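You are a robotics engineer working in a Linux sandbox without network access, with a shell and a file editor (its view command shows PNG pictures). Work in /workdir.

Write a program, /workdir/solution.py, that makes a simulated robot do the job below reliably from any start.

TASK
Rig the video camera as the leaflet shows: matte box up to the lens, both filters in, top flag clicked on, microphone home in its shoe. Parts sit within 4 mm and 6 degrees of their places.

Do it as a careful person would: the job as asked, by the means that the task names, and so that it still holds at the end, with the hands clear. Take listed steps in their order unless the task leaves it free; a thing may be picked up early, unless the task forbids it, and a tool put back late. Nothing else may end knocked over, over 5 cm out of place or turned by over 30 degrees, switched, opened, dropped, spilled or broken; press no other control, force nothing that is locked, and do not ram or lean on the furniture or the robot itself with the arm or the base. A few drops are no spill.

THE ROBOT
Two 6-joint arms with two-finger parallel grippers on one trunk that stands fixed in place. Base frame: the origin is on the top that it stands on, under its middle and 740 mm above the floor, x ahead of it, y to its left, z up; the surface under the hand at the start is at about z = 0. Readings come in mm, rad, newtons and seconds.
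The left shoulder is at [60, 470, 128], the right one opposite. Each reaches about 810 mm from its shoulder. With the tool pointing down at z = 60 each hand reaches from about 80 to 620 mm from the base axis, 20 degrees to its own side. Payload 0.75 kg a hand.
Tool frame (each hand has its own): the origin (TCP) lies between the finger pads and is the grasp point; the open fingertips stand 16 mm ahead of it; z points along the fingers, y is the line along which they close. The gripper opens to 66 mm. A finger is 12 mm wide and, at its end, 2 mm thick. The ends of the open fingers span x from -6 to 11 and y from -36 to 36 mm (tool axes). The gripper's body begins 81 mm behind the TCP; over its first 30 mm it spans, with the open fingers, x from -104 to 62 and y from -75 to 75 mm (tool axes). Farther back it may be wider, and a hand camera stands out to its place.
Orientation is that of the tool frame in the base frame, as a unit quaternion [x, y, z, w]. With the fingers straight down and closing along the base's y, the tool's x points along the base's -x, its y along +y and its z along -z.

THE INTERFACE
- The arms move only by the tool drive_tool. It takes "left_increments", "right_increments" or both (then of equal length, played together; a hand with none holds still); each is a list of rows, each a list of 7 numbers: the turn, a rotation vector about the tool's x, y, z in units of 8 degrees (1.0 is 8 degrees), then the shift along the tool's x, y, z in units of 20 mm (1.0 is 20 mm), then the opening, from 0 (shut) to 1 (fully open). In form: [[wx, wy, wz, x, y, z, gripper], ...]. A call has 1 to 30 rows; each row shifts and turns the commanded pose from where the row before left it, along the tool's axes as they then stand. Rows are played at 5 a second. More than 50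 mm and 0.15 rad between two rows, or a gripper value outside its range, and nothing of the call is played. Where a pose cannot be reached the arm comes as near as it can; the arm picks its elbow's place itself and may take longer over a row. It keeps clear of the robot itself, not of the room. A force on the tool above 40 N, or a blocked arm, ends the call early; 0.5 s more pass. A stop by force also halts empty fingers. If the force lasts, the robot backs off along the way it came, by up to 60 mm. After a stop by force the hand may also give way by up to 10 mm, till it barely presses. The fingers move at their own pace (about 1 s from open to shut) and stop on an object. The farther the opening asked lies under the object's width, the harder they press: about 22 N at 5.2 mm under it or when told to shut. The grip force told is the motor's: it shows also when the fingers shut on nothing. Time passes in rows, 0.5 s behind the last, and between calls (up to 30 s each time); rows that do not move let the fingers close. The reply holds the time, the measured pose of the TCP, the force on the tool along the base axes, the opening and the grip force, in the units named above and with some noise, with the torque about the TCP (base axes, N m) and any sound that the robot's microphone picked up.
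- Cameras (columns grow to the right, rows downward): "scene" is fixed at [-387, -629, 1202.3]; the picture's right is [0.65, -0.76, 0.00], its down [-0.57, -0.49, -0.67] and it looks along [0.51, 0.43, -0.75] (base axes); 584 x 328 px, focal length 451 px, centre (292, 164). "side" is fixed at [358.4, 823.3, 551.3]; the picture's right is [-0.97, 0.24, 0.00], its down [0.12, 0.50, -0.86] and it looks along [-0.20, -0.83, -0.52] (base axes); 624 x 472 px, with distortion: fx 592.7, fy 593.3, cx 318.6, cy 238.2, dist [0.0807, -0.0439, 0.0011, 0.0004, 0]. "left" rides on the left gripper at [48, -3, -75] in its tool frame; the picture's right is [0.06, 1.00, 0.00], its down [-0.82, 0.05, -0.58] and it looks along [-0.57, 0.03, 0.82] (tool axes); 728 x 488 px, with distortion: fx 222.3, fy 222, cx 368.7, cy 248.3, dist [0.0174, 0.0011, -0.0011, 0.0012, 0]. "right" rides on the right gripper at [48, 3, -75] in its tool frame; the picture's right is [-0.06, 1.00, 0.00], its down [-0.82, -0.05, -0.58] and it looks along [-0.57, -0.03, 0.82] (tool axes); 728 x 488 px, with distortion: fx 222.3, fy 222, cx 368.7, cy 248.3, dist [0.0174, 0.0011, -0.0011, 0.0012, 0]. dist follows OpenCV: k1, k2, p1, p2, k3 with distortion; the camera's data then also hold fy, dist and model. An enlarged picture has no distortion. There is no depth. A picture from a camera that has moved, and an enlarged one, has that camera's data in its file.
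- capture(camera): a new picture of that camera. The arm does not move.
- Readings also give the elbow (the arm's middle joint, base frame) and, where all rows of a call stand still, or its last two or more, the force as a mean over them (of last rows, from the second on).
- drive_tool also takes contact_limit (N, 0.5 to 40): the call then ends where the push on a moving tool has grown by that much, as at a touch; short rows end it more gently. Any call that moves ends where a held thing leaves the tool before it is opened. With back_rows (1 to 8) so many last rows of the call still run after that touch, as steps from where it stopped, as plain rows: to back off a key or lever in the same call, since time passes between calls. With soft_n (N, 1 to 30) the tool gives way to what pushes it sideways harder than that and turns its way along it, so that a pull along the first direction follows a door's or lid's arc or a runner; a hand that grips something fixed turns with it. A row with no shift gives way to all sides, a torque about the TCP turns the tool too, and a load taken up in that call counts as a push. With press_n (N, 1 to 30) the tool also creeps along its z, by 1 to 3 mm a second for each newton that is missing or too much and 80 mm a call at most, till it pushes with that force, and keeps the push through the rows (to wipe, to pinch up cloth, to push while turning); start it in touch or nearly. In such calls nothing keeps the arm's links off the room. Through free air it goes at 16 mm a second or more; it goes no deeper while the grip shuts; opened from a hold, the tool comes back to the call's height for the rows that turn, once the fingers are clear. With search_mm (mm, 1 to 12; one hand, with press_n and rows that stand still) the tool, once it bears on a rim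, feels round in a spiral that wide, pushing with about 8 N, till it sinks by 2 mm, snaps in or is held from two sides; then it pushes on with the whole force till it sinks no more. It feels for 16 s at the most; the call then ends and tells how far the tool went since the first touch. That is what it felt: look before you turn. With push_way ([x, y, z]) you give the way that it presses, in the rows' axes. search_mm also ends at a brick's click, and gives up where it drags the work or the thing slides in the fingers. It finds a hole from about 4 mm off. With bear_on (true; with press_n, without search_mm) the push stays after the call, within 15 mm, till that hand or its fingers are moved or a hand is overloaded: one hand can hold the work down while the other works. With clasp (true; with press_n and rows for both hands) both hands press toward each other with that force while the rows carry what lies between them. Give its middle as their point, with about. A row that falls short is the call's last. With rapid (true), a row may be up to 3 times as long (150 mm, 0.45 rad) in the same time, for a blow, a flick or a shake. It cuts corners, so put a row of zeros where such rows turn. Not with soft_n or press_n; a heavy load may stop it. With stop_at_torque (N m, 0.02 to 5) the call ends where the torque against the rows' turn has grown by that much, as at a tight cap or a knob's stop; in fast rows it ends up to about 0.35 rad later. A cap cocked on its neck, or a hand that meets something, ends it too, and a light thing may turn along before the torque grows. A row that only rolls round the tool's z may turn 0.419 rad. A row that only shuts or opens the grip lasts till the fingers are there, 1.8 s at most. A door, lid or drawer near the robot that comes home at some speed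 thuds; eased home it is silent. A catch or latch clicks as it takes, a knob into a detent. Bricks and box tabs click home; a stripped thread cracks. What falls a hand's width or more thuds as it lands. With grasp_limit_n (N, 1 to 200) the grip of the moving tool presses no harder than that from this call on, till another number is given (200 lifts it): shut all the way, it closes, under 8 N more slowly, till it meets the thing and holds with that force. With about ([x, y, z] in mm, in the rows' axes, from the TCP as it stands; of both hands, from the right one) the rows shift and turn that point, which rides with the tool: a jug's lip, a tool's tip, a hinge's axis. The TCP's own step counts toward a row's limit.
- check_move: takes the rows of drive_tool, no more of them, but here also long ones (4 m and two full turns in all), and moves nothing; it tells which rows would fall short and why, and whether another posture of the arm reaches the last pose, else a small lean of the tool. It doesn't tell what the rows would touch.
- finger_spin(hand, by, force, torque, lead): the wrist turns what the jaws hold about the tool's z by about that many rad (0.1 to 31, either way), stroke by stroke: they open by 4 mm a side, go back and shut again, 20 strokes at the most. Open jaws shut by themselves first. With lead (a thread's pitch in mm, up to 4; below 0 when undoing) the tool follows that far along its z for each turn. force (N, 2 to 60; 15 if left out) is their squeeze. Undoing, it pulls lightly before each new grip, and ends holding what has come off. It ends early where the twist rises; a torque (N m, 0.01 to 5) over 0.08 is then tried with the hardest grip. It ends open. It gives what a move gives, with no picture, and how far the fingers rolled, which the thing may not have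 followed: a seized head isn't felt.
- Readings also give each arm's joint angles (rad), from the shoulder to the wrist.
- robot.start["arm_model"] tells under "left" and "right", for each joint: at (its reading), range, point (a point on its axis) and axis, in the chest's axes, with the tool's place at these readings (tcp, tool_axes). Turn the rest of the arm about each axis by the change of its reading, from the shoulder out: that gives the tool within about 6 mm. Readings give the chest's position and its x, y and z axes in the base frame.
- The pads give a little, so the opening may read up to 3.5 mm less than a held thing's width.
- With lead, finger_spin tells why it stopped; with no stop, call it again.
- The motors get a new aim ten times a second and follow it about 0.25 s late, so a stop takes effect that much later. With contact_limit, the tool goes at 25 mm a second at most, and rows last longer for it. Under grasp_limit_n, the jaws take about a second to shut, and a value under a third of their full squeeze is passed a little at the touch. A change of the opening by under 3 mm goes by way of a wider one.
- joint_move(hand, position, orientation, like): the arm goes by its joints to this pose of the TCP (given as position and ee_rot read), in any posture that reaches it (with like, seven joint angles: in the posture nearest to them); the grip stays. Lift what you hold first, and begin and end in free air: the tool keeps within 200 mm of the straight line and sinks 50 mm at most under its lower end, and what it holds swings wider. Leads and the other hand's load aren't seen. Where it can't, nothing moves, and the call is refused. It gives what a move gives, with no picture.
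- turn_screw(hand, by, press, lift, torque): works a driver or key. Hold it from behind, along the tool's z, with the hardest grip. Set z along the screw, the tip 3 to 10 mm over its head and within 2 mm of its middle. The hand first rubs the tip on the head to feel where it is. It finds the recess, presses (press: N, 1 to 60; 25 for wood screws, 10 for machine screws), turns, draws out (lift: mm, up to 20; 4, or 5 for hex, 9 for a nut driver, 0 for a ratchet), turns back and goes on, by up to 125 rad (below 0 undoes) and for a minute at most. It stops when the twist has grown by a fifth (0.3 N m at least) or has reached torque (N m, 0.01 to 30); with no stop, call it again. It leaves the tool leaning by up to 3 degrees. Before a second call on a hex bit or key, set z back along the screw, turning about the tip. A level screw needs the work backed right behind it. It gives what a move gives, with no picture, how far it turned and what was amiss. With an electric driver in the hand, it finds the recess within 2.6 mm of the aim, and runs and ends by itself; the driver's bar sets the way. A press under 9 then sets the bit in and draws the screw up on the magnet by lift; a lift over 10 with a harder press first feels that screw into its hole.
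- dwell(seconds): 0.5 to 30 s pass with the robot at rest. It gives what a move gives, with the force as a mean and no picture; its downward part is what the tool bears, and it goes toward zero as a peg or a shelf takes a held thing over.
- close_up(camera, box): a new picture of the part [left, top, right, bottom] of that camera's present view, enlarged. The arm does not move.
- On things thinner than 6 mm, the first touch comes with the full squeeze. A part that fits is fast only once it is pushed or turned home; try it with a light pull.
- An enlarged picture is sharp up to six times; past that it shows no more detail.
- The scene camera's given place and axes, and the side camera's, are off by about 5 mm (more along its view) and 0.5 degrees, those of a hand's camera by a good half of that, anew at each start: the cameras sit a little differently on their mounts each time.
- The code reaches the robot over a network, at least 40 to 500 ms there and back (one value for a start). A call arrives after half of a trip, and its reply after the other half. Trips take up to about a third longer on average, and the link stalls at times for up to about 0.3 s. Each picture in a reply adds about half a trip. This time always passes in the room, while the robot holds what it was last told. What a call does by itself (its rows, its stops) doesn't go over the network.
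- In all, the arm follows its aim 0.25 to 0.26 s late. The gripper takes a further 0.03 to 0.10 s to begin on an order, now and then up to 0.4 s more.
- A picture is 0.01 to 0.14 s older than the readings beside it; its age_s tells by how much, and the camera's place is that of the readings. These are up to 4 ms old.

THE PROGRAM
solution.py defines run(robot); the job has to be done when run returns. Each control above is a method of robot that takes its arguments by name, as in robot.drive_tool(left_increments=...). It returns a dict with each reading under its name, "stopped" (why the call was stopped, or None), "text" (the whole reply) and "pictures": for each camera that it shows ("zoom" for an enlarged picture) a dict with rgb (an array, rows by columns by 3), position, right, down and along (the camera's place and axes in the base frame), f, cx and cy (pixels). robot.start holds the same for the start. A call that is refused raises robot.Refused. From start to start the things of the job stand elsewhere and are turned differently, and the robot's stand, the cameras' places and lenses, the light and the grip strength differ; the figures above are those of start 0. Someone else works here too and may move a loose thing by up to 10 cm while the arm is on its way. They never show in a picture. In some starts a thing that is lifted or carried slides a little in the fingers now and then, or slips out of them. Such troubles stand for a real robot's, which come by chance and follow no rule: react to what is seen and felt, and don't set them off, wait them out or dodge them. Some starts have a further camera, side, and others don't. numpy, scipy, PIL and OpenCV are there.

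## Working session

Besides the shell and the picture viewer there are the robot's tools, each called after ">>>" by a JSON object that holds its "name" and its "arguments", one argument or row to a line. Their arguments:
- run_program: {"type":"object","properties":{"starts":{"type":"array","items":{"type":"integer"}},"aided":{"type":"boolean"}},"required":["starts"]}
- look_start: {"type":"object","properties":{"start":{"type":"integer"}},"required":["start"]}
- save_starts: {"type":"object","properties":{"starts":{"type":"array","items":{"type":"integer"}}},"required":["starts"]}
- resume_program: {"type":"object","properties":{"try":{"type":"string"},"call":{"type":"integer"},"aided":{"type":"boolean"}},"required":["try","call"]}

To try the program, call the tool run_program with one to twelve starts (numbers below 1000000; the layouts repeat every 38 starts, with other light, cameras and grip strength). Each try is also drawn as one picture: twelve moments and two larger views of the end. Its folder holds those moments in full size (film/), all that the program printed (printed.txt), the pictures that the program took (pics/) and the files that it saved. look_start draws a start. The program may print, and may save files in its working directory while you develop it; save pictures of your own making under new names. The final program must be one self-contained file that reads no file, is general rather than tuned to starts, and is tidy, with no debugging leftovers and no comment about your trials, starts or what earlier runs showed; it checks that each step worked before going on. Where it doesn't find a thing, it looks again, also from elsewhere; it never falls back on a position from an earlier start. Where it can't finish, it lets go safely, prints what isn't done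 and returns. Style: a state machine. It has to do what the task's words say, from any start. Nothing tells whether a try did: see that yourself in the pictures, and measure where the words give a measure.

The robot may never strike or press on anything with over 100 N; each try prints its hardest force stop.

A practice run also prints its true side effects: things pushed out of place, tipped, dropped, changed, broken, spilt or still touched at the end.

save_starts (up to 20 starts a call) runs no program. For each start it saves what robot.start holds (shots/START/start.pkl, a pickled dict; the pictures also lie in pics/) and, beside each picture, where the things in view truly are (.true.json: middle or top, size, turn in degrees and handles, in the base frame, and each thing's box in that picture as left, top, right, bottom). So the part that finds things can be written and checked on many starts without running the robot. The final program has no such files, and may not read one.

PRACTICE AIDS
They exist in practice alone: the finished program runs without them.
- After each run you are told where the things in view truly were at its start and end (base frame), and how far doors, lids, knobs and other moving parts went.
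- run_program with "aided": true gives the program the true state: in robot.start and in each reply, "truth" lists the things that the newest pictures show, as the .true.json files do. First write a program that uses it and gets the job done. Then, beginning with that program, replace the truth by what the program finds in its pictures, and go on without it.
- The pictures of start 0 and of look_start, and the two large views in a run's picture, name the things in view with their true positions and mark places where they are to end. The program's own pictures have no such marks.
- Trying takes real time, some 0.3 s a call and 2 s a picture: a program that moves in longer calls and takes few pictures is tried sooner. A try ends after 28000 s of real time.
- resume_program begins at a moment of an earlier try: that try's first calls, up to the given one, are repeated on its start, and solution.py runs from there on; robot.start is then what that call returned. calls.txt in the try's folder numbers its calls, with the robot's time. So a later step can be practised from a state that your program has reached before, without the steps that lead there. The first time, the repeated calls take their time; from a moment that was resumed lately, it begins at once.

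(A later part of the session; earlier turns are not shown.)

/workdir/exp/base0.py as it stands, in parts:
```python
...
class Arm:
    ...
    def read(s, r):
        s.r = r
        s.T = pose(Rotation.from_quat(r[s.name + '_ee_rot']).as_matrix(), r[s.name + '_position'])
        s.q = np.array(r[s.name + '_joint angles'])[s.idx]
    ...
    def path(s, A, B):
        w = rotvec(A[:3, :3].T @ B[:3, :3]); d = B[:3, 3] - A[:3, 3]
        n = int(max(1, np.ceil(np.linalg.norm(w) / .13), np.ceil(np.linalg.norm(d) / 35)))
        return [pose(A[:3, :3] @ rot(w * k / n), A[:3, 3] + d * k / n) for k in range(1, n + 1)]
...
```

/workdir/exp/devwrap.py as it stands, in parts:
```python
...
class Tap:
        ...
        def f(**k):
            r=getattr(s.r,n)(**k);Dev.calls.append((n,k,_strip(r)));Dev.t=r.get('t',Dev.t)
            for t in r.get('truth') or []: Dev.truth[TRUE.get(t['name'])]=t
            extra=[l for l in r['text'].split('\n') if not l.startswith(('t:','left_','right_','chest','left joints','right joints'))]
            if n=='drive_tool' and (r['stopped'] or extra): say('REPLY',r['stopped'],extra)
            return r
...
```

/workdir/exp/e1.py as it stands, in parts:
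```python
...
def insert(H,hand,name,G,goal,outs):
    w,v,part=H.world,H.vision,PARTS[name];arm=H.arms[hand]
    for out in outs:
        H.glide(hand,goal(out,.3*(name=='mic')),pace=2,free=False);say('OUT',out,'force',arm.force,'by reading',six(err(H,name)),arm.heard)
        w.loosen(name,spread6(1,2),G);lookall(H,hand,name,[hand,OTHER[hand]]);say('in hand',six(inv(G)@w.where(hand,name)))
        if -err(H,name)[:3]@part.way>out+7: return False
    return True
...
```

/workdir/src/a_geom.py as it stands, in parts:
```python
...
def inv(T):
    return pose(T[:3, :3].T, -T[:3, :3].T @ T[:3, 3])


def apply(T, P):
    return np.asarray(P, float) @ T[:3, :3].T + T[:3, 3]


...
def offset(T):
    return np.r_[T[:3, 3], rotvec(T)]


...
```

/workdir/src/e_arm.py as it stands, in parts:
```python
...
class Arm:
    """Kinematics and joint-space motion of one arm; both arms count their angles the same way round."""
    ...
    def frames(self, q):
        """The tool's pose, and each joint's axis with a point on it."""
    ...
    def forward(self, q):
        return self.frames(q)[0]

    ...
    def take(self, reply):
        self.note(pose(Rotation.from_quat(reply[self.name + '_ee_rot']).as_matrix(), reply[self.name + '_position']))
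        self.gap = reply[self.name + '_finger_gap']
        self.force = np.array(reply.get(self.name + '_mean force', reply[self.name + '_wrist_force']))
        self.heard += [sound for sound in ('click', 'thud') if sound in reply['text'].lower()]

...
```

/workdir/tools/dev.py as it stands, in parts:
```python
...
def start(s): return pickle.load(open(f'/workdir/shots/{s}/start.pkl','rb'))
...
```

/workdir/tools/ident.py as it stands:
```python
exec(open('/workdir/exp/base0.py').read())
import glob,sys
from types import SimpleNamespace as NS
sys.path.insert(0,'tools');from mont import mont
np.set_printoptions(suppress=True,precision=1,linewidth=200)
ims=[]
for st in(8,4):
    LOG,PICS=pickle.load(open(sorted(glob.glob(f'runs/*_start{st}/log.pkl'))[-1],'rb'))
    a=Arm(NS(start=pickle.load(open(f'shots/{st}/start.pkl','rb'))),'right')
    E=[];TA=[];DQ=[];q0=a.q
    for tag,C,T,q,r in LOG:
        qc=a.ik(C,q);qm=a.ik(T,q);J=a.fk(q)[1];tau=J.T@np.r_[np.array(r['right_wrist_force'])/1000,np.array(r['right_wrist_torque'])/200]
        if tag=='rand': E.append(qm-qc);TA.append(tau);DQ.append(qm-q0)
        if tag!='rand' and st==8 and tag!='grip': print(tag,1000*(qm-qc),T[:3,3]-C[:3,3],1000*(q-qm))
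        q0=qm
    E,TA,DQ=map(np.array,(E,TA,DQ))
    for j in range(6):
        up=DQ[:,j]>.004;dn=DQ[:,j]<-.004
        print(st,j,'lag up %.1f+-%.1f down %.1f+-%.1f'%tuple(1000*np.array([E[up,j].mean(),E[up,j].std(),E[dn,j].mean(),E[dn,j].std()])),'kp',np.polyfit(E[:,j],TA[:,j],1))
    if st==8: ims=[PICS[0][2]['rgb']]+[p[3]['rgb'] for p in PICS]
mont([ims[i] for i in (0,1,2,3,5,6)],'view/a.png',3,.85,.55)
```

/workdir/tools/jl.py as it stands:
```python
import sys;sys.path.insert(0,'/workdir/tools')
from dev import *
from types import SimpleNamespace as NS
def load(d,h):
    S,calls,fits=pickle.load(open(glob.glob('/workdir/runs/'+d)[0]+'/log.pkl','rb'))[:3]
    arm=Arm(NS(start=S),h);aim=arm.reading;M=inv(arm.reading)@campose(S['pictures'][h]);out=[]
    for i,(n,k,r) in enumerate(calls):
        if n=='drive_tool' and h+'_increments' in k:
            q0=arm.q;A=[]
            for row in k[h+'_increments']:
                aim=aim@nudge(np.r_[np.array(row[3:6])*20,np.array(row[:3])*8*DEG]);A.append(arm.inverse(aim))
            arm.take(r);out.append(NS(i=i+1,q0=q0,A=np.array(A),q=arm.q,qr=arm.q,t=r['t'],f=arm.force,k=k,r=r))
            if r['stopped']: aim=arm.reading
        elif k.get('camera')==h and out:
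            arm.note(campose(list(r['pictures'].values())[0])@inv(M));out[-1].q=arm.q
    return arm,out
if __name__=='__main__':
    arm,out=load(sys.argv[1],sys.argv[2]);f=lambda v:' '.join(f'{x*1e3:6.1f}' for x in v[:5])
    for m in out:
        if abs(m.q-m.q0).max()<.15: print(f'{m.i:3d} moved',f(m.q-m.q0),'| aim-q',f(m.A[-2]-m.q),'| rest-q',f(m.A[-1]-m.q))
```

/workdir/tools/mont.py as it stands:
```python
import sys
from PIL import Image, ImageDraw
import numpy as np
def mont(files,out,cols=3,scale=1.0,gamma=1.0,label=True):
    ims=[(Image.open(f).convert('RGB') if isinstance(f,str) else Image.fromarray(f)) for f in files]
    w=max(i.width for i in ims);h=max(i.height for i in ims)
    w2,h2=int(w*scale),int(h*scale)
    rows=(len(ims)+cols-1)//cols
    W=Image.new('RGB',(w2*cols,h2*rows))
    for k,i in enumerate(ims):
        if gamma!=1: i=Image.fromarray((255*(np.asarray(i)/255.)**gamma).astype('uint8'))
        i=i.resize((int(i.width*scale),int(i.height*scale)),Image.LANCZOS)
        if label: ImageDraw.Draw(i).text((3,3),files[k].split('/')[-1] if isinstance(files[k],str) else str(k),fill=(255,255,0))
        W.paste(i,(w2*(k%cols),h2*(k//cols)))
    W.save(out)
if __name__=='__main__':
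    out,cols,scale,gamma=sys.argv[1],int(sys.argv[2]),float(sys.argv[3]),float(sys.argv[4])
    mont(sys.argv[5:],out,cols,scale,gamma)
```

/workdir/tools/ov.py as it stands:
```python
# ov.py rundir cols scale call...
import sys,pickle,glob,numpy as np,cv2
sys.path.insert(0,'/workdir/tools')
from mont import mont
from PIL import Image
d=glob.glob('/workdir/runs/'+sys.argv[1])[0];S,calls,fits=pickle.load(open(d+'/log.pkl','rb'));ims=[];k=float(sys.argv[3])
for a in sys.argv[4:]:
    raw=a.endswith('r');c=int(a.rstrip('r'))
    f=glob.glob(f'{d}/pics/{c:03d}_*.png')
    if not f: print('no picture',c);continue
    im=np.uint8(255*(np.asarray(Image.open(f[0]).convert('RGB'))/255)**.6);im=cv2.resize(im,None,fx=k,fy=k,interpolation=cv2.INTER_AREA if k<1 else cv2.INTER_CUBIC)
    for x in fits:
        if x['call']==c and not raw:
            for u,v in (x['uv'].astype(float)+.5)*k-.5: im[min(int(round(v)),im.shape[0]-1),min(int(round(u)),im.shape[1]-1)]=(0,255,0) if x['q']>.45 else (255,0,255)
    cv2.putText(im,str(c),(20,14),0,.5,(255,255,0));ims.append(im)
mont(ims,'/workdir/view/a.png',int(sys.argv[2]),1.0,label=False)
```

>>> {"name": "run_program", "arguments": {
  "starts": [4,6,8],
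  "aided": true
}}

```text
start 4: the program ran to its end; ended at 455 s after 272 calls; force stops 0; side effects: none; picture: runs/009_start4/film.png
truly, at the start (base frame, mm): matte box middle [186.0, -66.0, 75.0], turned 110.0 degrees; red filter middle [443.0, 264.0, 61.0], turned -92.0 degrees; blue filter middle [445.0, 312.0, 61.0], turned -92.0 degrees; orange microphone middle [135.0, 194.0, 22.0], turned -108.0 degrees; top flag middle [348.0, -214.0, 8.0], turned -174.0 degrees; video camera middle [318.0, 70.0, 88.0], turned -90.0 degrees; filter stand middle [444.0, 288.0, 15.0], turned -92.0 degrees; leaflet middle [552.0, -25.0, 133.0], turned -90.0 degrees
truly, at the end (base frame, mm): matte box middle [186.0, -66.0, 75.0], turned 110.0 degrees; red filter middle [443.0, 264.0, 61.0], turned -92.0 degrees; blue filter middle [445.0, 312.0, 61.0], turned -92.0 degrees; orange microphone middle [135.0, 194.0, 22.0], turned -108.0 degrees; top flag middle [348.0, -214.0, 8.0], turned -174.0 degrees; video camera middle [318.0, 70.0, 88.0], turned -90.0 degrees; filter stand middle [444.0, 288.0, 15.0], turned -92.0 degrees; leaflet middle [552.0, -25.0, 133.0], turned -90.0 degrees
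t: 0.8
left_position: [286.8, 208.2, 321.9]
left_ee_rot: [0.002, 1.0, 0.007, -0.006]
left_wrist_force: [0.6, -0.2, 0.9]
left_wrist_torque: [0.1, 0.01, 0.02]
left_finger_gap: 66.0
left_grip_force: 0.1
 0.8

start 6: the program ran to its end; ended at 501 s after 272 calls; force stops 0; side effects: none; picture: runs/009_start6/film.png
truly, at the start (base frame, mm): matte box middle [170.0, -171.0, 75.0], turned -141.0 degrees; red filter middle [356.0, 344.0, 61.0], turned -121.0 degrees; blue filter middle [381.0, 386.0, 61.0], turned -121.0 degrees; orange microphone middle [177.0, 172.0, 22.0], turned -49.0 degrees; top flag middle [297.0, -382.0, 8.0], turned -170.0 degrees; video camera middle [318.0, 70.0, 88.0], turned -90.0 degrees; filter stand middle [368.0, 365.0, 15.0], turned -121.0 degrees; leaflet middle [555.0, 16.0, 133.0], turned -104.0 degrees
truly, at the end (base frame, mm): matte box middle [170.0, -171.0, 75.0], turned -141.0 degrees; red filter middle [356.0, 344.0, 61.0], turned -121.0 degrees; blue filter middle [381.0, 386.0, 61.0], turned -121.0 degrees; orange microphone middle [177.0, 172.0, 22.0], turned -49.0 degrees; top flag middle [297.0, -382.0, 8.0], turned -170.0 degrees; video camera middle [318.0, 70.0, 88.0], turned -90.0 degrees; filter stand middle [368.0, 365.0, 15.0], turned -121.0 degrees; leaflet middle [555.0, 16.0, 133.0], turned -104.0 degrees
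t: 0.9
left_position: [274.8, 223.9, 322.0]
left_ee_rot: [0.001, 1.0, 0.007, -0.007]
left_wrist_force: [-1.4, -0.2, -1.2]
left_wrist_torque: [-0.05, -0.15, 0.04]
left_finger_gap: 66.0
left_grip_force: 0.9

start 8: the program ran to its end; ended at 520 s after 272 calls; force stops 0; side effects: none; picture: runs/009_start8/film.png
truly, at the start (base frame, mm): matte box middle [372.0, -221.0, 75.0], turned 141.0 degrees; red filter middle [280.0, 317.0, 61.0], turned -111.0 degrees; blue filter middle [298.0, 362.0, 61.0], turned -111.0 degrees; orange microphone middle [412.0, 223.0, 22.0], turned 95.0 degrees; top flag middle [171.0, -308.0, 8.0], turned 27.0 degrees; video camera middle [318.0, 70.0, 88.0], turned -90.0 degrees; filter stand middle [289.0, 340.0, 15.0], turned -111.0 degrees; leaflet middle [579.0, -22.0, 133.0], turned -85.0 degrees
truly, at the end (base frame, mm): matte box middle [372.0, -221.0, 75.0], turned 141.0 degrees; red filter middle [280.0, 317.0, 61.0], turned -111.0 degrees; blue filter middle [298.0, 362.0, 61.0], turned -111.0 degrees; orange microphone middle [412.0, 223.0, 22.0], turned 95.0 degrees; top flag middle [171.0, -308.0, 8.0], turned 27.0 degrees; video camera middle [318.0, 70.0, 88.0], turned -90.0 degrees; filter stand middle [289.0, 340.0, 15.0], turned -111.0 degrees; leaflet middle [579.0, -22.0, 133.0], turned -85.0 degrees
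t: 0.9
left_position: [298.2, 192.2, 321.7]
left_ee_rot: [0.002, 1.0, 0.01, -0.008]
left_wrist_force: [-3.1, 3.6, -5.2]
left_wrist_torque: [-0.11, 0.04, -0.04]
left_finger_gap: 66.1
left_grip_force: 0 0.9
```

```bash
cd /workdir; cat > /tmp/t7.py <<'E'
import sys;sys.path.insert(0,'/workdir/tools')
from jl import *
im=np.full((900,1500,3),255,np.uint8)
for si,st in enumerate((4,6,8)):
    L=pickle.load(open(f'/workdir/runs/009_start{st}/L.pkl','rb'));arm=Arm(NS(start=start(st)),'right')
    def grav(q):
        T,ax,pt=arm.frames(q);ms=[(1,(pt[1]+pt[2])/2,.8),(2,(pt[2]+pt[3])/2,.75),(5,apply(T,(-15,0,-120)),.7)];g=np.zeros(6)
        for j,c,m in ms: g[:j+1]+=m*9.81e-3*np.cross(ax,c-pt)[:j+1,2]
        return g
    E=[l for l in L if l[0]=='edge'];D=np.array([l[1][-1]-l[2] for l in E])*1e3;G=np.array([grav(l[2]) for l in E])[::2]
    mid,fr=(D[::2]+D[1::2])/2,(D[::2]-D[1::2])/2
    for j in range(6):
        a=np.polyfit(G[:,j]+1e-6*np.arange(22),mid[:,j],1) if j else [0,mid[:,0].mean()];g=abs(G[:,j or 1]);b=np.polyfit(g,fr[:,j],1)
        print(st,j+1,'sag',np.array(a),f'res {np.std(mid[:,j]-np.polyval(a,G[:,j])):.2f} of {mid[:,j].std():.2f} mean {mid[:,j].mean():.1f}','fric',b,f'res {np.std(fr[:,j]-np.polyval(b,g)):.2f} mean {fr[:,j].mean():.1f}')
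    Tr=[l for l in L if l[0]=='tri']
    for p,col in((0,(0,0,255)),(1,(255,0,0))):
        t=Tr[p*60:p*60+60];A=np.array([l[1][-1] for l in t]);Q=np.array([l[2] for l in t])
        for j in range(6):
            xy=np.c_[125+250*j+(A[:,j]-A[0,j])*4500,150+300*si-(Q[:,j]-A[0,j])*4500]
            cv2.polylines(im,[np.int32(xy)],False,col,1,cv2.LINE_AA)
            for u in xy: cv2.circle(im,tuple(np.int32(u).tolist()),2,col,-1)
            cv2.drawMarker(im,(125+250*j,150+300*si),(0,0,0))
cv2.imwrite('/workdir/view/a.png',im)
E
python3 /tmp/t7.py
```

```text
4 1 sag [0.   1.83] res 3.54 of 3.54 mean 1.8 fric [0.35 2.22] res 1.27 mean 3.3
4 2 sag [ 3.12 -3.41] res 3.30 of 5.79 mean -13.1 fric [1.59 1.74] res 1.35 mean 6.7
4 3 sag [3.19 0.46] res 2.72 of 2.79 mean -10.2 fric [ 2.86 -2.95] res 2.25 mean 6.6
4 4 sag [15.8  -3.25] res 4.73 of 5.53 mean -3.0 fric [-0.1   2.52] res 1.94 mean 2.5
4 5 sag [2.81 0.82] res 2.40 of 2.43 mean 0.2 fric [6.78 1.62] res 2.08 mean 3.3
4 6 sag [42.31  1.74] res 4.32 of 4.64 mean 2.0 fric [-25.66   2.87] res 2.24 mean 2.0
6 1 sag [0.   1.31] res 2.72 of 2.72 mean 1.3 fric [0.67 3.54] res 2.49 mean 5.6
6 2 sag [ 3.08 -2.61] res 2.63 of 5.39 mean -12.1 fric [1.35 2.94] res 1.30 mean 7.1
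6 3 sag [ 0.89 -7.4 ] res 2.43 of 2.44 mean -10.4 fric [ 2.91 -3.49] res 1.40 mean 6.2
6 4 sag [16.35 -0.33] res 3.37 of 4.48 mean -0.1 fric [2.31 1.57] res 2.72 mean 1.9
6 5 sag [8.9  0.75] res 2.83 of 3.08 mean -1.3 fric [-4.52  3.92] res 1.66 mean 2.8
6 6 sag [13.15  1.23] res 3.04 of 3.08 mean 1.3 fric [-71.89   7.43] res 3.39 mean 5.0
8 1 sag [0.   1.67] res 2.65 of 2.65 mean 1.7 fric [0.33 2.83] res 2.24 mean 3.9
8 2 sag [ 3.24 -1.89] res 2.52 of 5.56 mean -11.9 fric [1.62 1.43] res 2.08 mean 6.5
8 3 sag [ 2.39 -2.42] res 2.45 of 2.49 mean -10.4 fric [0.1  6.45] res 2.63 mean 6.8
8 4 sag [11.91 -2.47] res 3.16 of 3.83 mean -2.3 fric [-2.28  2.5 ] res 3.16 mean 2.1
8 5 sag [ 3.79 -0.2 ] res 2.59 of 2.64 mean -1.1 fric [0.47 2.32] res 2.25 mean 2.4
8 6 sag [15.4   1.81] res 3.62 of 3.67 mean 1.9 fric [-20.19   3.59] res 2.55 mean 2.9
```

View /workdir/view/a.png

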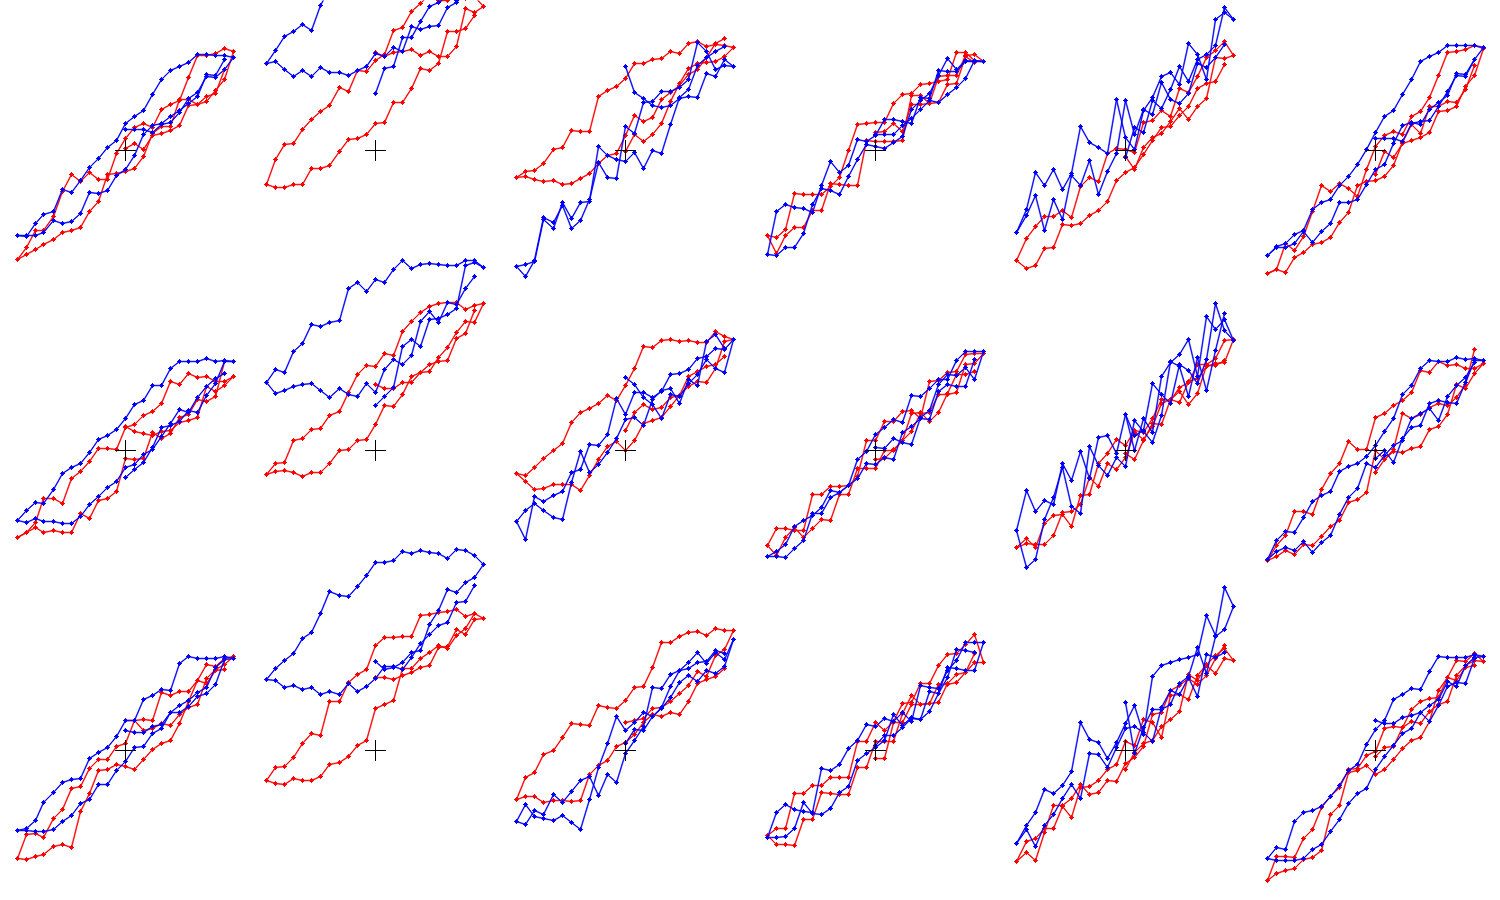

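```bash
cd /workdir; cat > /tmp/t8.py <<'E'
import sys;sys.path.insert(0,'/workdir/tools')
from jl import *
im=np.full((1000,1500,3),255,np.uint8)
for st in(4,8):
    S,calls,_=pickle.load(open(f'/workdir/runs/009_start{st}/log.pkl','rb'));arm=Arm(NS(start=S),'left');Q=[];F=[];t=[];P=[];QJ=[]
    for n,k,r in calls:
        arm.take(r);Q.append(arm.q);F.append(r['left_wrist_force']+r['left_wrist_torque']);t.append(r['t']);P.append(arm.reading[:3,3]);QJ.append(np.array(r['left_joint angles'])[[0,1,3,4,5,6]]*[-1,1,1,-1,1,-1])
    Q,F,t,P,QJ=map(np.array,(Q,F,t,P,QJ));print(st,'q sd',Q.std(0)*1e3,'dq sd',np.diff(Q,axis=0).std(0)*1e3,'qj',QJ.std(0)*1e3,'q-qj',(Q-QJ).std(0)*1e3,(Q-QJ).mean(0)*1e3,'\n P',P.std(0),np.diff(P,axis=0).std(0),'F',F.std(0),'FK(qj)-P',(np.array([arm.forward(q)[:3,3] for q in QJ])-P).std(0))
    k=slice(68,128);print(' dt',np.diff(t[k]).mean())
    for lag in(1,2,3,5,8): x=F[k]-F.mean(0);print('  lag',lag,(x[lag:]*x[:-lag]).mean(0)/F.var(0))
    if st==8:
        for j in range(6): cv2.polylines(im,[np.int32(np.c_[t*2.8,50+90*j-(Q[:,j]-Q[:,j].mean())*8000])],False,(0,0,255),1,cv2.LINE_AA)
        for j in range(3): cv2.polylines(im,[np.int32(np.c_[t*2.8,650+130*j-F[:,j]*6])],False,(255,0,0),1,cv2.LINE_AA)
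cv2.imwrite('/workdir/view/a.png',cv2.resize(im,None,fx=.8,fy=.8,interpolation=cv2.INTER_AREA))
E
python3 /tmp/t8.py
```

```text
4 q sd [0.07 0.14 0.26 0.17 0.27 0.05] dq sd [0.05 0.07 0.12 0.08 0.12 0.03] qj [0.   0.   0.   0.34 0.27 0.  ] q-qj [0.07 0.14 0.26 0.29 0.18 0.05] [ 0.36 -0.43  1.39  1.67 -0.45 -0.03] 
 P [0.02 0.02 0.04] [0.01 0.01 0.02] F [0.52 0.49 0.49 0.02 0.02 0.02] FK(qj)-P [0.04 0.06 0.04]
 dt 0.8610169491525421
  lag 1 [ 0.03  0.01 -0.37  0.02 -0.14 -0.02]
  lag 2 [ 0.18  0.    0.12 -0.02 -0.09 -0.08]
  lag 3 [-0.23  0.17 -0.12  0.15 -0.    0.16]
  lag 5 [-0.32 -0.15  0.07 -0.13 -0.18  0.02]
  lag 8 [ 0.19  0.03 -0.02 -0.02  0.05  0.04]
8 q sd [0.1  0.1  0.2  0.21 0.15 0.08] dq sd [0.09 0.09 0.13 0.15 0.13 0.05] qj [0.59 0.36 0.38 0.27 0.   0.  ] q-qj [0.62 0.31 0.26 0.18 0.15 0.08] [ 0.76 -0.58 -1.38  0.59 -0.05 -1.17] 
 P [0.03 0.02 0.07] [0.01 0.02 0.02] F [0.6  0.65 0.69 0.03 0.02 0.02] FK(qj)-P [0.17 0.15 0.15]
 dt 1.1050847457627122
  lag 1 [-0.06  0.07 -0.04  0.02 -0.14 -0.06]
  lag 2 [ 0.15  0.01  0.    0.   -0.02  0.08]
  lag 3 [-0.01 -0.01  0.02  0.06  0.11  0.09]
  lag 5 [-0.21 -0.04  0.    0.07  0.21  0.07]
  lag 8 [ 0.16 -0.01  0.11  0.13  0.13 -0.01]
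```

View /workdir/view/a.png

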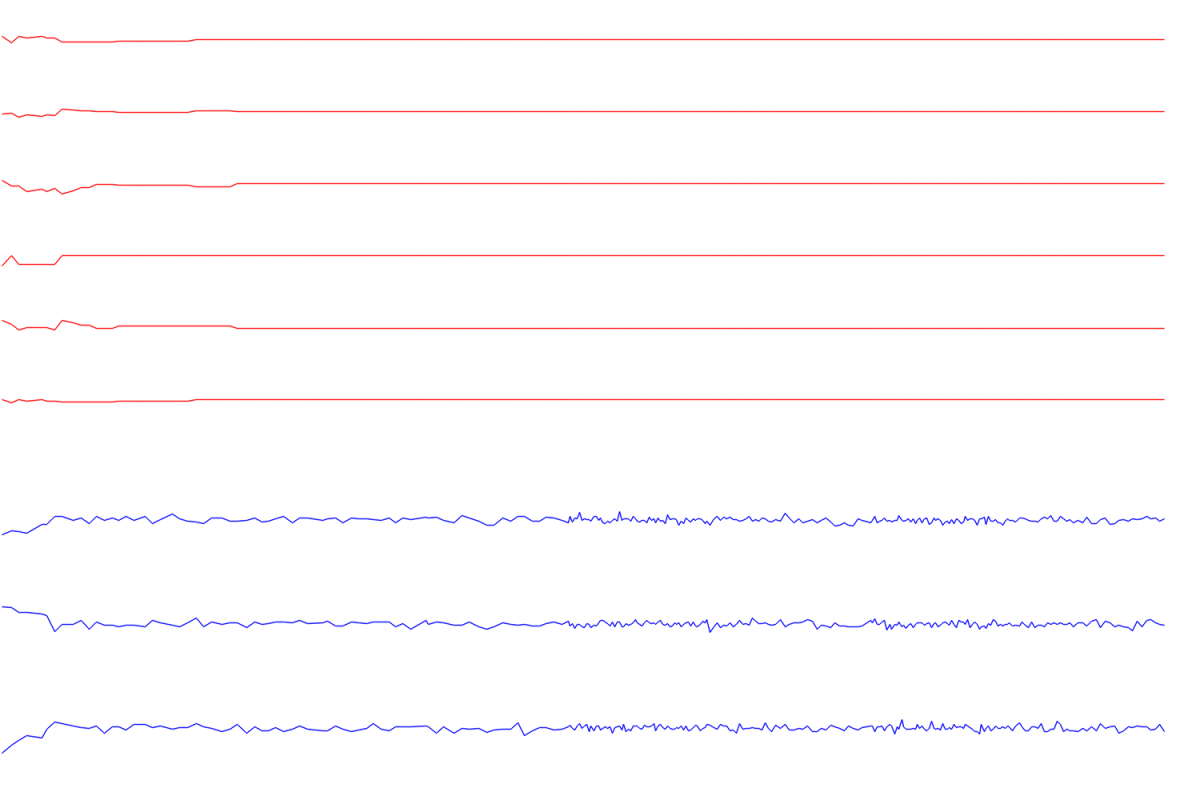

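```bash
cd /workdir; cat > /tmp/t9.py <<'E'
import sys;sys.path.insert(0,'/workdir/tools')
from jl import *
for st in(4,8):
    L=pickle.load(open(f'/workdir/runs/009_start{st}/L.pkl','rb'));arm=Arm(NS(start=start(st)),'right')
    Tr=[l for l in L if l[0]=='tri']
    for p in(0,1):
        t=Tr[p*60:p*60+60];A=np.array([l[1][-1] for l in t]);Q=np.array([l[2] for l in t]);QJ=np.array([l[3][[0,1,3,4,5,6]]*[-1,1,1,-1,1,-1] for l in t])
        print(st,p,'q-qj',(Q-QJ).std(0)*1e3,'cart',np.array([offset(inv(arm.forward(a))@arm.forward(b)) for a,b in zip(Q,QJ)]).std(0)*[1,1,1,1e3,1e3,1e3])
        if st==4 and p==0:
            for i in range(60): print(f'{(A[i,0]-A[0,0])*1e3:4.0f}',' '.join(f'{x:5.1f}' for x in (A[i]-Q[i])*1e3),'|',' '.join(f'{x:4.0f}' for x in (A[i]-QJ[i])*1e3),'|',t[i][4])
E
python3 /tmp/t9.py
```

```text
4 0 q-qj [25.96  0.76  0.9  25.53  0.95 28.54] cart [ 0.21 11.99  0.27 25.13  1.18  1.86]
   0  -0.4 -21.6   0.3  -4.0   1.4   5.4 |    0  -21    1    3    0   -5 | [ 7.1  -0.47  3.21]
   2   0.5 -18.9  -1.4  -2.0   6.3   2.4 |    4  -19    2    5    3    0 | [ 5.2 -0.5  2.7]
   4   4.0 -17.6   2.1  -2.0   3.4   5.7 |    6  -17    2    9    2    2 | [ 5.  -0.8  2. ]
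   6   2.7 -15.8   2.6   1.9   3.2   4.5 |    9  -15    4    9    2    6 | [ 4.2 -0.7  2.6]
   8   4.4 -14.4   2.0  -2.1   4.4   5.9 |   11  -13    2   18    2    8 | [ 2.7 -1.   3.6]
  10   5.6 -11.0  -0.7  -0.1   3.8   7.2 |   13  -11    1   20    3   12 | [ 1.8 -0.8  2.5]
  12   6.5  -9.8  -2.8   1.8   2.7   8.1 |   17   -9   -2   22    3   15 | [-0.1 -1.3  2.4]
  14   4.2  -6.9  -4.1  -2.4   7.1   5.5 |   24   -7   -2   30    3   23 | [ 2.8 -0.1  2.7]
  16   5.8  -4.8  -3.3  -0.5   6.3   7.1 |   26   -5   -2   32    3   25 | [ 0.2 -1.   2.8]
  18   7.1  -5.1  -1.3   1.4   6.6   8.4 |   28   -5   -0   34    5   27 | [ 0.4 -0.5  2.6]
  20   6.8 -11.5   0.4  -1.0  -0.6   5.9 |   34  -10   -0   39   -1   32 | [-0.7 -0.9 -0.2]
  22   6.2  -8.6   1.1   0.8   1.7   5.4 |   38   -8    2   41    1   38 | [ 1.3 -1.1  3.1]
  24   2.2  -8.0   1.3   4.3   3.1   1.4 |   47   -8    3   43    1   47 | [-0.3 -1.7  1.7]
  22  -0.5 -12.2  -1.2   2.1  -2.1  -1.3 |   45  -12   -1   41   -3   45 | [-2.  -0.1  0. ]
  20  -1.4 -13.9  -3.5  -1.8  -2.2  -2.3 |   43  -14   -3   41   -3   41 | [0.4 1.8 2.6]
  18  -3.0 -15.9  -5.0  -3.7  -2.7  -3.9 |   39  -16   -5   39   -5   39 | [0.4 0.9 0.6]
  16  -5.0 -17.3  -8.0   0.4  -0.4  -5.6 |   37  -18   -7   32   -4   37 | [ 0.8  0.6 -0.8]
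  14  -2.0 -19.5  -9.6  -1.2   1.3  -2.6 |   30  -20   -7   30    0   30 | [ 1.9  1.5 -0.5]
  12   1.0 -22.8  -9.4  -2.8  -1.7   0.4 |   22  -22   -9   28   -2   22 | [ 1.8  0.9 -2.2]
  10  -0.0 -22.5 -11.9  -4.6   2.5   1.5 |   20  -22  -11   24    1   20 | [ 2.4  1.  -2.7]
   8  -1.0 -22.8 -12.3  -4.5  -0.7   0.6 |   15  -22  -13   20   -1   15 | [ 1.3  1.2 -2.5]
   6   0.9 -21.2 -14.1  -6.2  -0.6   2.5 |   11  -21  -14   18   -1    9 | [ 1.2  0.4 -3.1]
   4  -1.8 -22.6 -15.3  -6.3  -2.1  -0.2 |    9  -21  -16   14   -2    7 | [ 0.9  1.  -3.4]
   2  -3.1 -19.1 -17.3  -4.2   2.5  -1.3 |    7  -19  -16    7    0    5 | [ 1.   0.4 -2.9]
   0  -2.6 -19.9 -16.0  -6.1  -0.1  -0.8 |    3  -20  -14    5   -2    0 | [ 0.1  0.8 -5.8]
  -2  -1.3 -19.4 -16.2  -7.9  -2.4   2.4 |   -2  -20  -15    3   -4   -5 | [ 1.2  0.  -4.4]
  -4   2.5 -21.8 -17.2  -9.8  -3.1   6.2 |   -9  -22  -17    1   -4  -13 | [-0.9  0.3 -3.4]
  -6   0.5 -19.0 -18.0  -5.9   1.0   2.6 |  -11  -20  -17   -6   -1  -15 | [ 0.3  0.3 -3.4]
  -8  -2.9 -21.9 -12.1  -1.9  -1.9  -0.6 |  -13  -21  -12  -13   -3  -17 | [ 1.1  0.7 -4.7]
 -10  -3.0 -19.8 -14.1  -1.9  -2.0  -0.7 |  -15  -19  -14  -19   -2  -19 | [ 1.5  0.2 -2.4]
 -12  -6.5 -20.6 -16.3  -2.0   2.9  -4.1 |  -17  -21  -16  -22    2  -21 | [ 1.6  0.3 -2.3]
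 -14  -4.8 -20.9 -14.5  -4.1  -0.5  -0.3 |  -23  -20  -14  -24    0  -26 | [ 1.2  1.  -3.5]
 -16  -1.2 -20.4 -16.1  -6.2  -1.3   3.2 |  -30  -20  -16  -26   -2  -35 | [ 0.9  1.5 -3.8]
 -18  -0.2 -19.5 -15.1  -8.3  -3.2   4.3 |  -35  -19  -15  -28   -4  -39 | [ 0.1  1.5 -4. ]
 -20  -2.2 -21.3 -15.4  -2.4  -3.0   0.7 |  -37  -21  -15  -37   -5  -41 | [ 1.   1.1 -4.5]
 -22  -0.4 -20.0 -17.2  -2.6  -2.4   4.6 |  -45  -21  -15  -39   -5  -48 | [ 0.8  1.3 -3.9]
 -24   0.4 -16.3 -17.8  -5.0   0.6   3.4 |  -47  -16  -17  -45    0  -52 | [ 2.2  1.1 -1.5]
 -22   1.3 -13.6 -16.2   1.0   4.4   4.5 |  -45  -14  -15  -46    4  -48 | [ 0.5 -0.3 -3.3]
 -20   2.2 -11.7 -13.5  -1.0   5.6   7.2 |  -43  -12  -13  -37    4  -46 | [ 0.9  0.  -0.7]
 -18   3.0 -10.3 -11.1  -0.8   3.8   5.9 |  -41  -10  -10  -34    3  -44 | [-2.7  0.  -2. ]
 -16   3.9  -8.3  -9.1   1.2   5.8   6.8 |  -37   -8   -8  -32    5  -40 | [-0.1 -1.2  0. ]
 -14   4.3 -10.0  -6.3  -0.5   2.5   7.0 |  -31   -9   -7  -28    1  -35 | [-2.  -0.1  0.3]
 -12   5.9  -7.9  -4.6   1.5   4.8   8.6 |  -29   -7   -5  -26    3  -33 | [-0.3 -0.6 -0.2]
 -10   7.1  -6.5  -3.7  -2.5   6.4   9.6 |  -26   -5   -3  -19    5  -29 | [-0.7 -0.2  1.5]
  -8   5.7  -7.8  -2.7  -0.3   6.6   8.1 |  -20   -9   -1  -17    4  -24 | [-0.2 -0.9  2.5]
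  -6   5.5  -8.4  -2.9   1.8   7.4   7.9 |  -16   -8   -1  -15    6  -20 | [ 1.  -0.1  2.3]
  -4   1.6  -6.6  -2.7   3.9   7.4   4.0 |   -9   -6   -1  -13    6  -11 | [ 0.3 -1.7  2.6]
  -2   3.2  -5.5  -1.2  -4.0   4.7   5.1 |   -7   -6   -1    0    3   -9 | [0.1 0.4 2.4]
   0   4.8  -5.8  -3.1  -2.0   4.9   6.7 |   -5   -6   -2    2    3   -7 | [0.5 0.2 1.5]
   2   6.0  -4.2  -5.8   0.0   6.0   7.9 |   -1   -6   -4    4    3   -3 | [ 0.3 -1.3  3.6]
   4   5.4  -6.7  -2.4   2.0   5.1   7.4 |    4   -5   -2    6    4    2 | [ 0.1 -0.6  1.7]
   6   2.3  -4.6  -1.2   3.9   3.8   4.2 |   11   -5   -1    8    4    9 | [ 0.7 -0.7  2.4]
   8   2.9  -5.6  -3.3  -4.2   3.0   2.3 |   13   -5   -5   20    2   11 | [-1.1 -0.6  2.6]
  10   4.9  -8.1  -2.7  -2.2   4.8   6.3 |   15   -6   -3   22    3   13 | [-0.7 -0.2  1.6]
  12   0.7  -5.7  -2.4   1.6   4.3   2.2 |   22   -6   -1   24    3   21 | [-0.2 -0.8  2.8]
  14   2.7  -5.3  -2.9   3.5   4.3   4.3 |   24   -6   -2   26    3   23 | [ 0.5 -1.6  2.7]
  16   5.9 -10.3  -1.8   1.4   2.3   5.3 |   26   -9   -2   30    2   26 | [0.2 0.2 1.7]
  18   6.1  -8.3  -2.6   3.3   3.1   7.5 |   28   -7   -2   34    2   28 | [ 1.3 -1.6  3.9]
  20   7.4  -6.9  -3.6  -0.9   4.8   6.6 |   32   -7   -3   41    4   32 | [ 0.  -1.1  2.1]
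  22   4.1  -7.9  -2.9   2.6   3.1   3.3 |   39   -8   -3   43    2   39 | [ 1.9 -0.8  3.3]
4 1 q-qj [25.87  0.98  1.68 25.11  1.31 29.54] cart [ 0.22 18.83  0.46 29.11  1.17  5.9 ]
8 0 q-qj [26.62  0.65  0.86 25.86  0.84 29.33] cart [ 0.21 12.23  0.29 25.44  1.01  3.38]
8 1 q-qj [24.85  1.24  1.81 25.18  1.59 29.61] cart [ 0.22 18.3   0.56 28.97  1.39  7.27]
```

```bash
cd /workdir; cat exp/ident.py | tail -22; python3 tools/ident2.py | grep scatter; python3 - <<'E'
import pickle,numpy as np
np.set_printoptions(suppress=True,precision=1,linewidth=200)
LOG,_=pickle.load(open('/workdir/runs/007_start4/log.pkl','rb'))
for tag,C,T,q,r in LOG:
    if tag[:4] in('dith','zero','hold','wait'): print(tag,r['t'],T[:3,3]-C[:3,3],r['right_ee_rot'],r['right_wrist_force'])
E
```

```text
        LOG.append((tag,cmd[0],a.T,a.q,{k:v for k,v in a.r.items() if k!='pictures'}))
    G=pose(rot([0,np.pi,0]),[330,-300,240])
    send(a.path(cmd[0],G),'go')
    for i in range(40):
        send([G@pose(rot(rng.normal(size=3)*.03),rng.normal(size=3)*6)]*2,'rand')
    for i in range(5): send([cmd[0]],'still')
    for amp in(.008,.014,.02):
      for i in range(6):
        H=G@pose(rot(rng.normal(size=3)*.03),rng.normal(size=3)*6);q=a.ik(H)
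        send([H]+[a.fk(q+amp*(-1)**(k//2)*(1-(k//2)/8))[0] for k in range(16)]+[H,H],'dith%g'%amp)
    G2=pose(rot([0,0,.6])@rot([0,np.pi+.4,0]),[300,-400,200])
    send(a.path(cmd[0],G2),'go')
    for o in(1,.6,.3,0):
        a.open=o;send([cmd[0]],'grip')
        PICS.append((a.r['right_finger_gap'],a.T,robot.capture(camera='right')['pictures']['right'],robot.close_up(camera='right',box=[200,140,520,354])['pictures']['zoom']))
        print(a.r['right_finger_gap'],a.r['right_grip_force'],a.r['t'])
        if o in(1,0):
          for cam in('scene','side'):
            p=robot.start['pictures'][cam];C=apply(a.T,[0,0,-80])-p['position'];z=C@p['along'];u=p['f']*(C@p['right'])/z+p['cx'];v=p['f']*(C@p['down'])/z+p['cy'];m=130*p['f']/z
            try: PICS.append((a.r['right_finger_gap'],a.T,None,robot.close_up(camera=cam,box=[u-m,v-m,u+m,v+m])['pictures']['zoom']))
            except robot.Refused as e: print(cam,u,v,m,e)
    pickle.dump((LOG,PICS),open('log.pkl','wb'))
8 0 scatter [2.7 2.7 3.6 2.3 2.7 3.4] dither [ 0.7  0.2 -2.3  0.7  0.7 -0.2] [ 9.2  5.8  4.  25.4 15.8 17.2]
8 0.5 scatter [4.  4.3 7.5 2.4 4.8 4.8] dither [ 2.1  1.4  0.3  0.7  0.7 -0.2] [ 9.6  8.3  4.4 25.4 15.8 17.2]
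8 1 scatter [ 6.   6.7 13.4  2.4  8.3  6.8] dither [ 3.5  2.7  2.8  0.7  0.7 -0.2] [12.5 13.5  6.1 25.4 15.8 17.2]
4 0 scatter [2.4 2.2 3.3 2.5 3.4 3.4] dither [ 0.6 -0.3 -2.  -0.  -0.2 -0.8] [ 5.   6.7  4.4 27.1 15.7 19.7]
4 0.5 scatter [3.3 3.3 7.2 2.5 5.9 4.6] dither [ 2.1  1.   0.5 -0.  -0.2 -0.8] [ 7.5  8.5  4.9 27.1 15.7 19.7]
4 1 scatter [ 5.1  5.6 13.1  2.5  9.4  6.4] dither [ 3.4  2.2  3.  -0.  -0.2 -0.8] [12.1 13.3  6.5 27.1 15.7 19.7]
dith0.008 49.5 [ 0.9 -1.  -2.3] [0.003, 1.0, -0.009, 0.001] [-3.7, -2.6, -1.8]
dith0.008 53.9 [ 1.1  0.  -1.7] [-0.003, 1.0, 0.017, -0.01] [2.5, 1.0, 0.8]
dith0.008 58.2 [ 1.3 -0.5 -1.9] [0.01, 1.0, -0.008, 0.011] [0.0, -0.3, -0.9]
dith0.008 62.6 [ 0.6  0.3 -2.3] [-0.012, 1.0, -0.013, 0.0] [1.5, 0.0, -1.1]
dith0.008 67.0 [ 1.   0.7 -2.2] [0.0, 1.0, -0.005, 0.019] [3.9, 1.5, 3.1]
dith0.008 71.4 [-0.4 -0.6 -2. ] [-0.037, 0.999, 0.003, -0.008] [0.2, 0.0, -1.1]
dith0.014 75.8 [ 0.6  0.3 -1.5] [-0.028, 0.999, -0.018, -0.001] [-0.7, -0.1, 0.3]
dith0.014 80.2 [ 0.9  0.4 -2.1] [-0.014, 1.0, 0.0, -0.007] [2.9, 0.7, 1.2]
dith0.014 84.6 [-0.1 -1.3 -2.5] [-0.013, 1.0, 0.015, 0.002] [-4.1, -1.8, -4.3]
dith0.014 89.0 [-0.1 -0.7 -1.8] [-0.012, 1.0, -0.01, -0.005] [-3.5, -2.1, -3.7]
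dith0.014 93.3 [ 0.8  1.  -2.1] [-0.007, 1.0, 0.005, 0.002] [5.3, 3.8, 2.4]
dith0.014 97.8 [ 0.1 -0.1 -0.7] [0.005, 1.0, -0.026, 0.001] [0.9, -0.1, 1.4]
dith0.02 102.1 [ 0.4 -0.6 -2.8] [-0.005, 1.0, 0.003, 0.01] [-1.0, -1.2, -1.9]
dith0.02 106.5 [ 0.3 -1.  -2. ] [0.0, 1.0, 0.019, -0.023] [1.5, 1.3, -0.9]
dith0.02 110.9 [ 1.5  0.5 -2.1] [-0.013, 1.0, -0.002, 0.017] [1.5, 1.1, -0.5]
dith0.02 115.3 [ 0.9 -1.1 -2. ] [0.008, 1.0, -0.024, -0.002] [-4.0, -2.2, -3.0]
dith0.02 119.7 [ 1.2 -1.  -2.1] [-0.033, 0.999, -0.014, -0.025] [-1.8, -1.6, -2.1]
dith0.02 124.1 [ 0.7  0.1 -2.3] [0.003, 1.0, 0.014, 0.006] [-1.9, -0.6, -2.3]
```

```bash
cd /workdir; grep -v '  fit\|REPLY' runs/008_start14/log.txt | cut -c1-110 | grep -A3 OUT | grep -v 'left err\|^--' | tail -19; python3 tools/ov.py 008_start6 2 1.0 154 155 21 45
```

```text
[55 79s] in hand (0.5 0.0 0.0 | -0.6 -0.7 -0.0)
[92 143s] OUT 78 force [  3.3 -10.1   6.4] by reading (1.4 0.3 78.9 | 0.2 -0.1 -0.2) []
[94 143s] right err (1.2 0.6 79.1 | 0.3 -0.1 -0.1) sd [0.2  0.15 0.18]
[94 143s] in hand (0.8 0.1 0.2 | 0.3 0.1 0.1)
[95 147s] OUT 70 force [ 0.6 -2.5 -0.3] by reading (-0.1 -0.6 69.2 | -0.0 0.1 -0.2) []
[97 147s] right err (0.7 0.1 69.3 | -0.1 0.5 0.1) sd [0.21 0.19 0.46]
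[97 147s] in hand (0.8 0.4 0.3 | 0.3 0.5 0.4)
[98 152s] OUT 40 force [ 3.4 -8.9  3.2] by reading (-0.7 -0.2 36.9 | -0.2 0.2 -0.2) []
[100 152s] right err (0.6 0.9 37.2 | 0.3 0.1 -0.2) sd [0.21 0.2  0.21]
[100 152s] in hand (0.7 0.2 0.6 | -0.1 0.4 0.1)
[101 159s] OUT 0 force [ 0.2 -4.7  1.7] by reading (-0.0 0.6 0.6 | -0.0 -0.2 0.2) []
[103 159s] right err (1.0 0.8 1.3 | 0.4 -0.2 0.2) sd [0.23 0.48 0.48]
[103 159s] in hand (0.5 -0.6 0.9 | -0.6 0.5 0.1)
[140 225s] OUT 78 force [-3.4  7.1 -4.9] by reading (-0.3 0.4 79.6 | 0.2 -0.1 0.0) []
[142 225s] right err (0.8 1.5 80.0 | 0.3 -0.2 -0.1) sd [0.21 0.14 0.48]
[142 225s] in hand (1.2 0.1 0.5 | 0.7 2.9 -0.1)
[143 229s] OUT 70 force [ 3.6 -7.6  9.4] by reading (3.2 0.1 79.3 | 0.4 -1.1 0.0) []
[145 229s] right err (0.8 0.7 78.4 | 0.5 0.2 -0.2) sd [0.21 0.14 0.5 ]
[145 229s] in hand (1.2 -0.1 0.3 | 0.7 4.0 -0.2)
no picture 155
no picture 21
no picture 45
```

View /workdir/view/a.png

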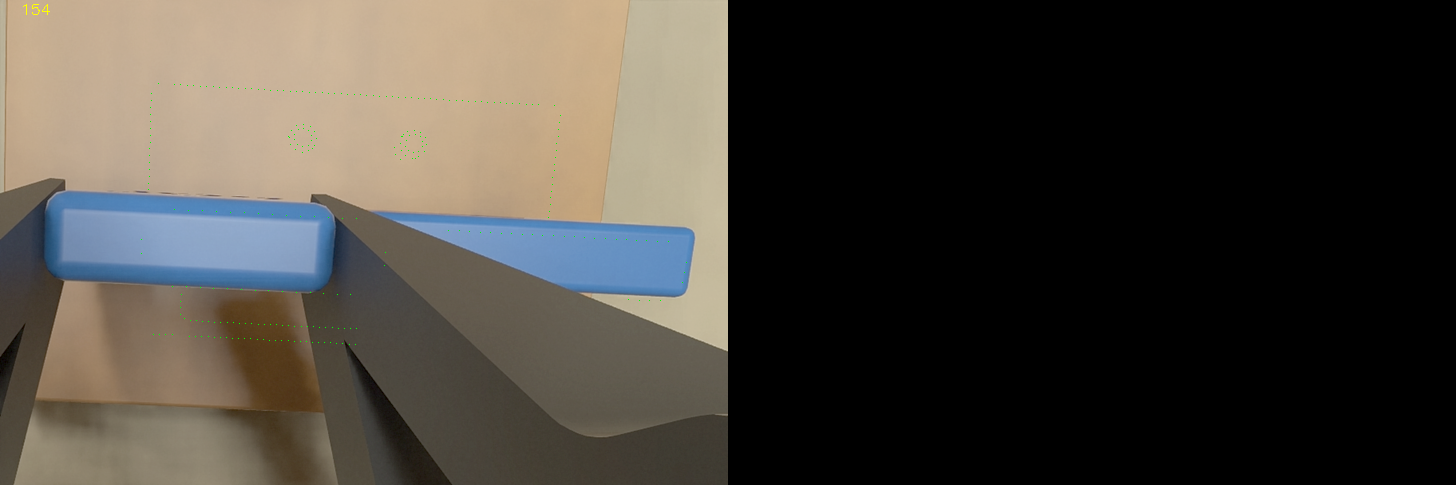

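```bash
cd /workdir; python3 - <<'E'
p='tools/ov.py';s=open(p).read()
s=s.replace("for a in sys.argv[4:]:","files=sorted((f for f in glob.glob(d+'/pics/*.png') if '/000_' not in f[len(d):]),key=lambda f:int(f.split('/')[-1].split('_')[0]));pc=[i+1 for i,c in enumerate(calls) if c[2]['pictures']]\nif len(files)!=len(pc): print('count',len(files),len(pc))\nF=dict(zip(pc,files))\nfor a in sys.argv[4:]:")
s=s.replace("f=glob.glob(f'{d}/pics/{c:03d}_*.png')","f=[F[c]] if c in F else []")
open(p,'w').write(s)
E
python3 tools/ov.py 008_start6 2 1.0 154 155 21 45 81r 84r
```

```text
(no output)
```

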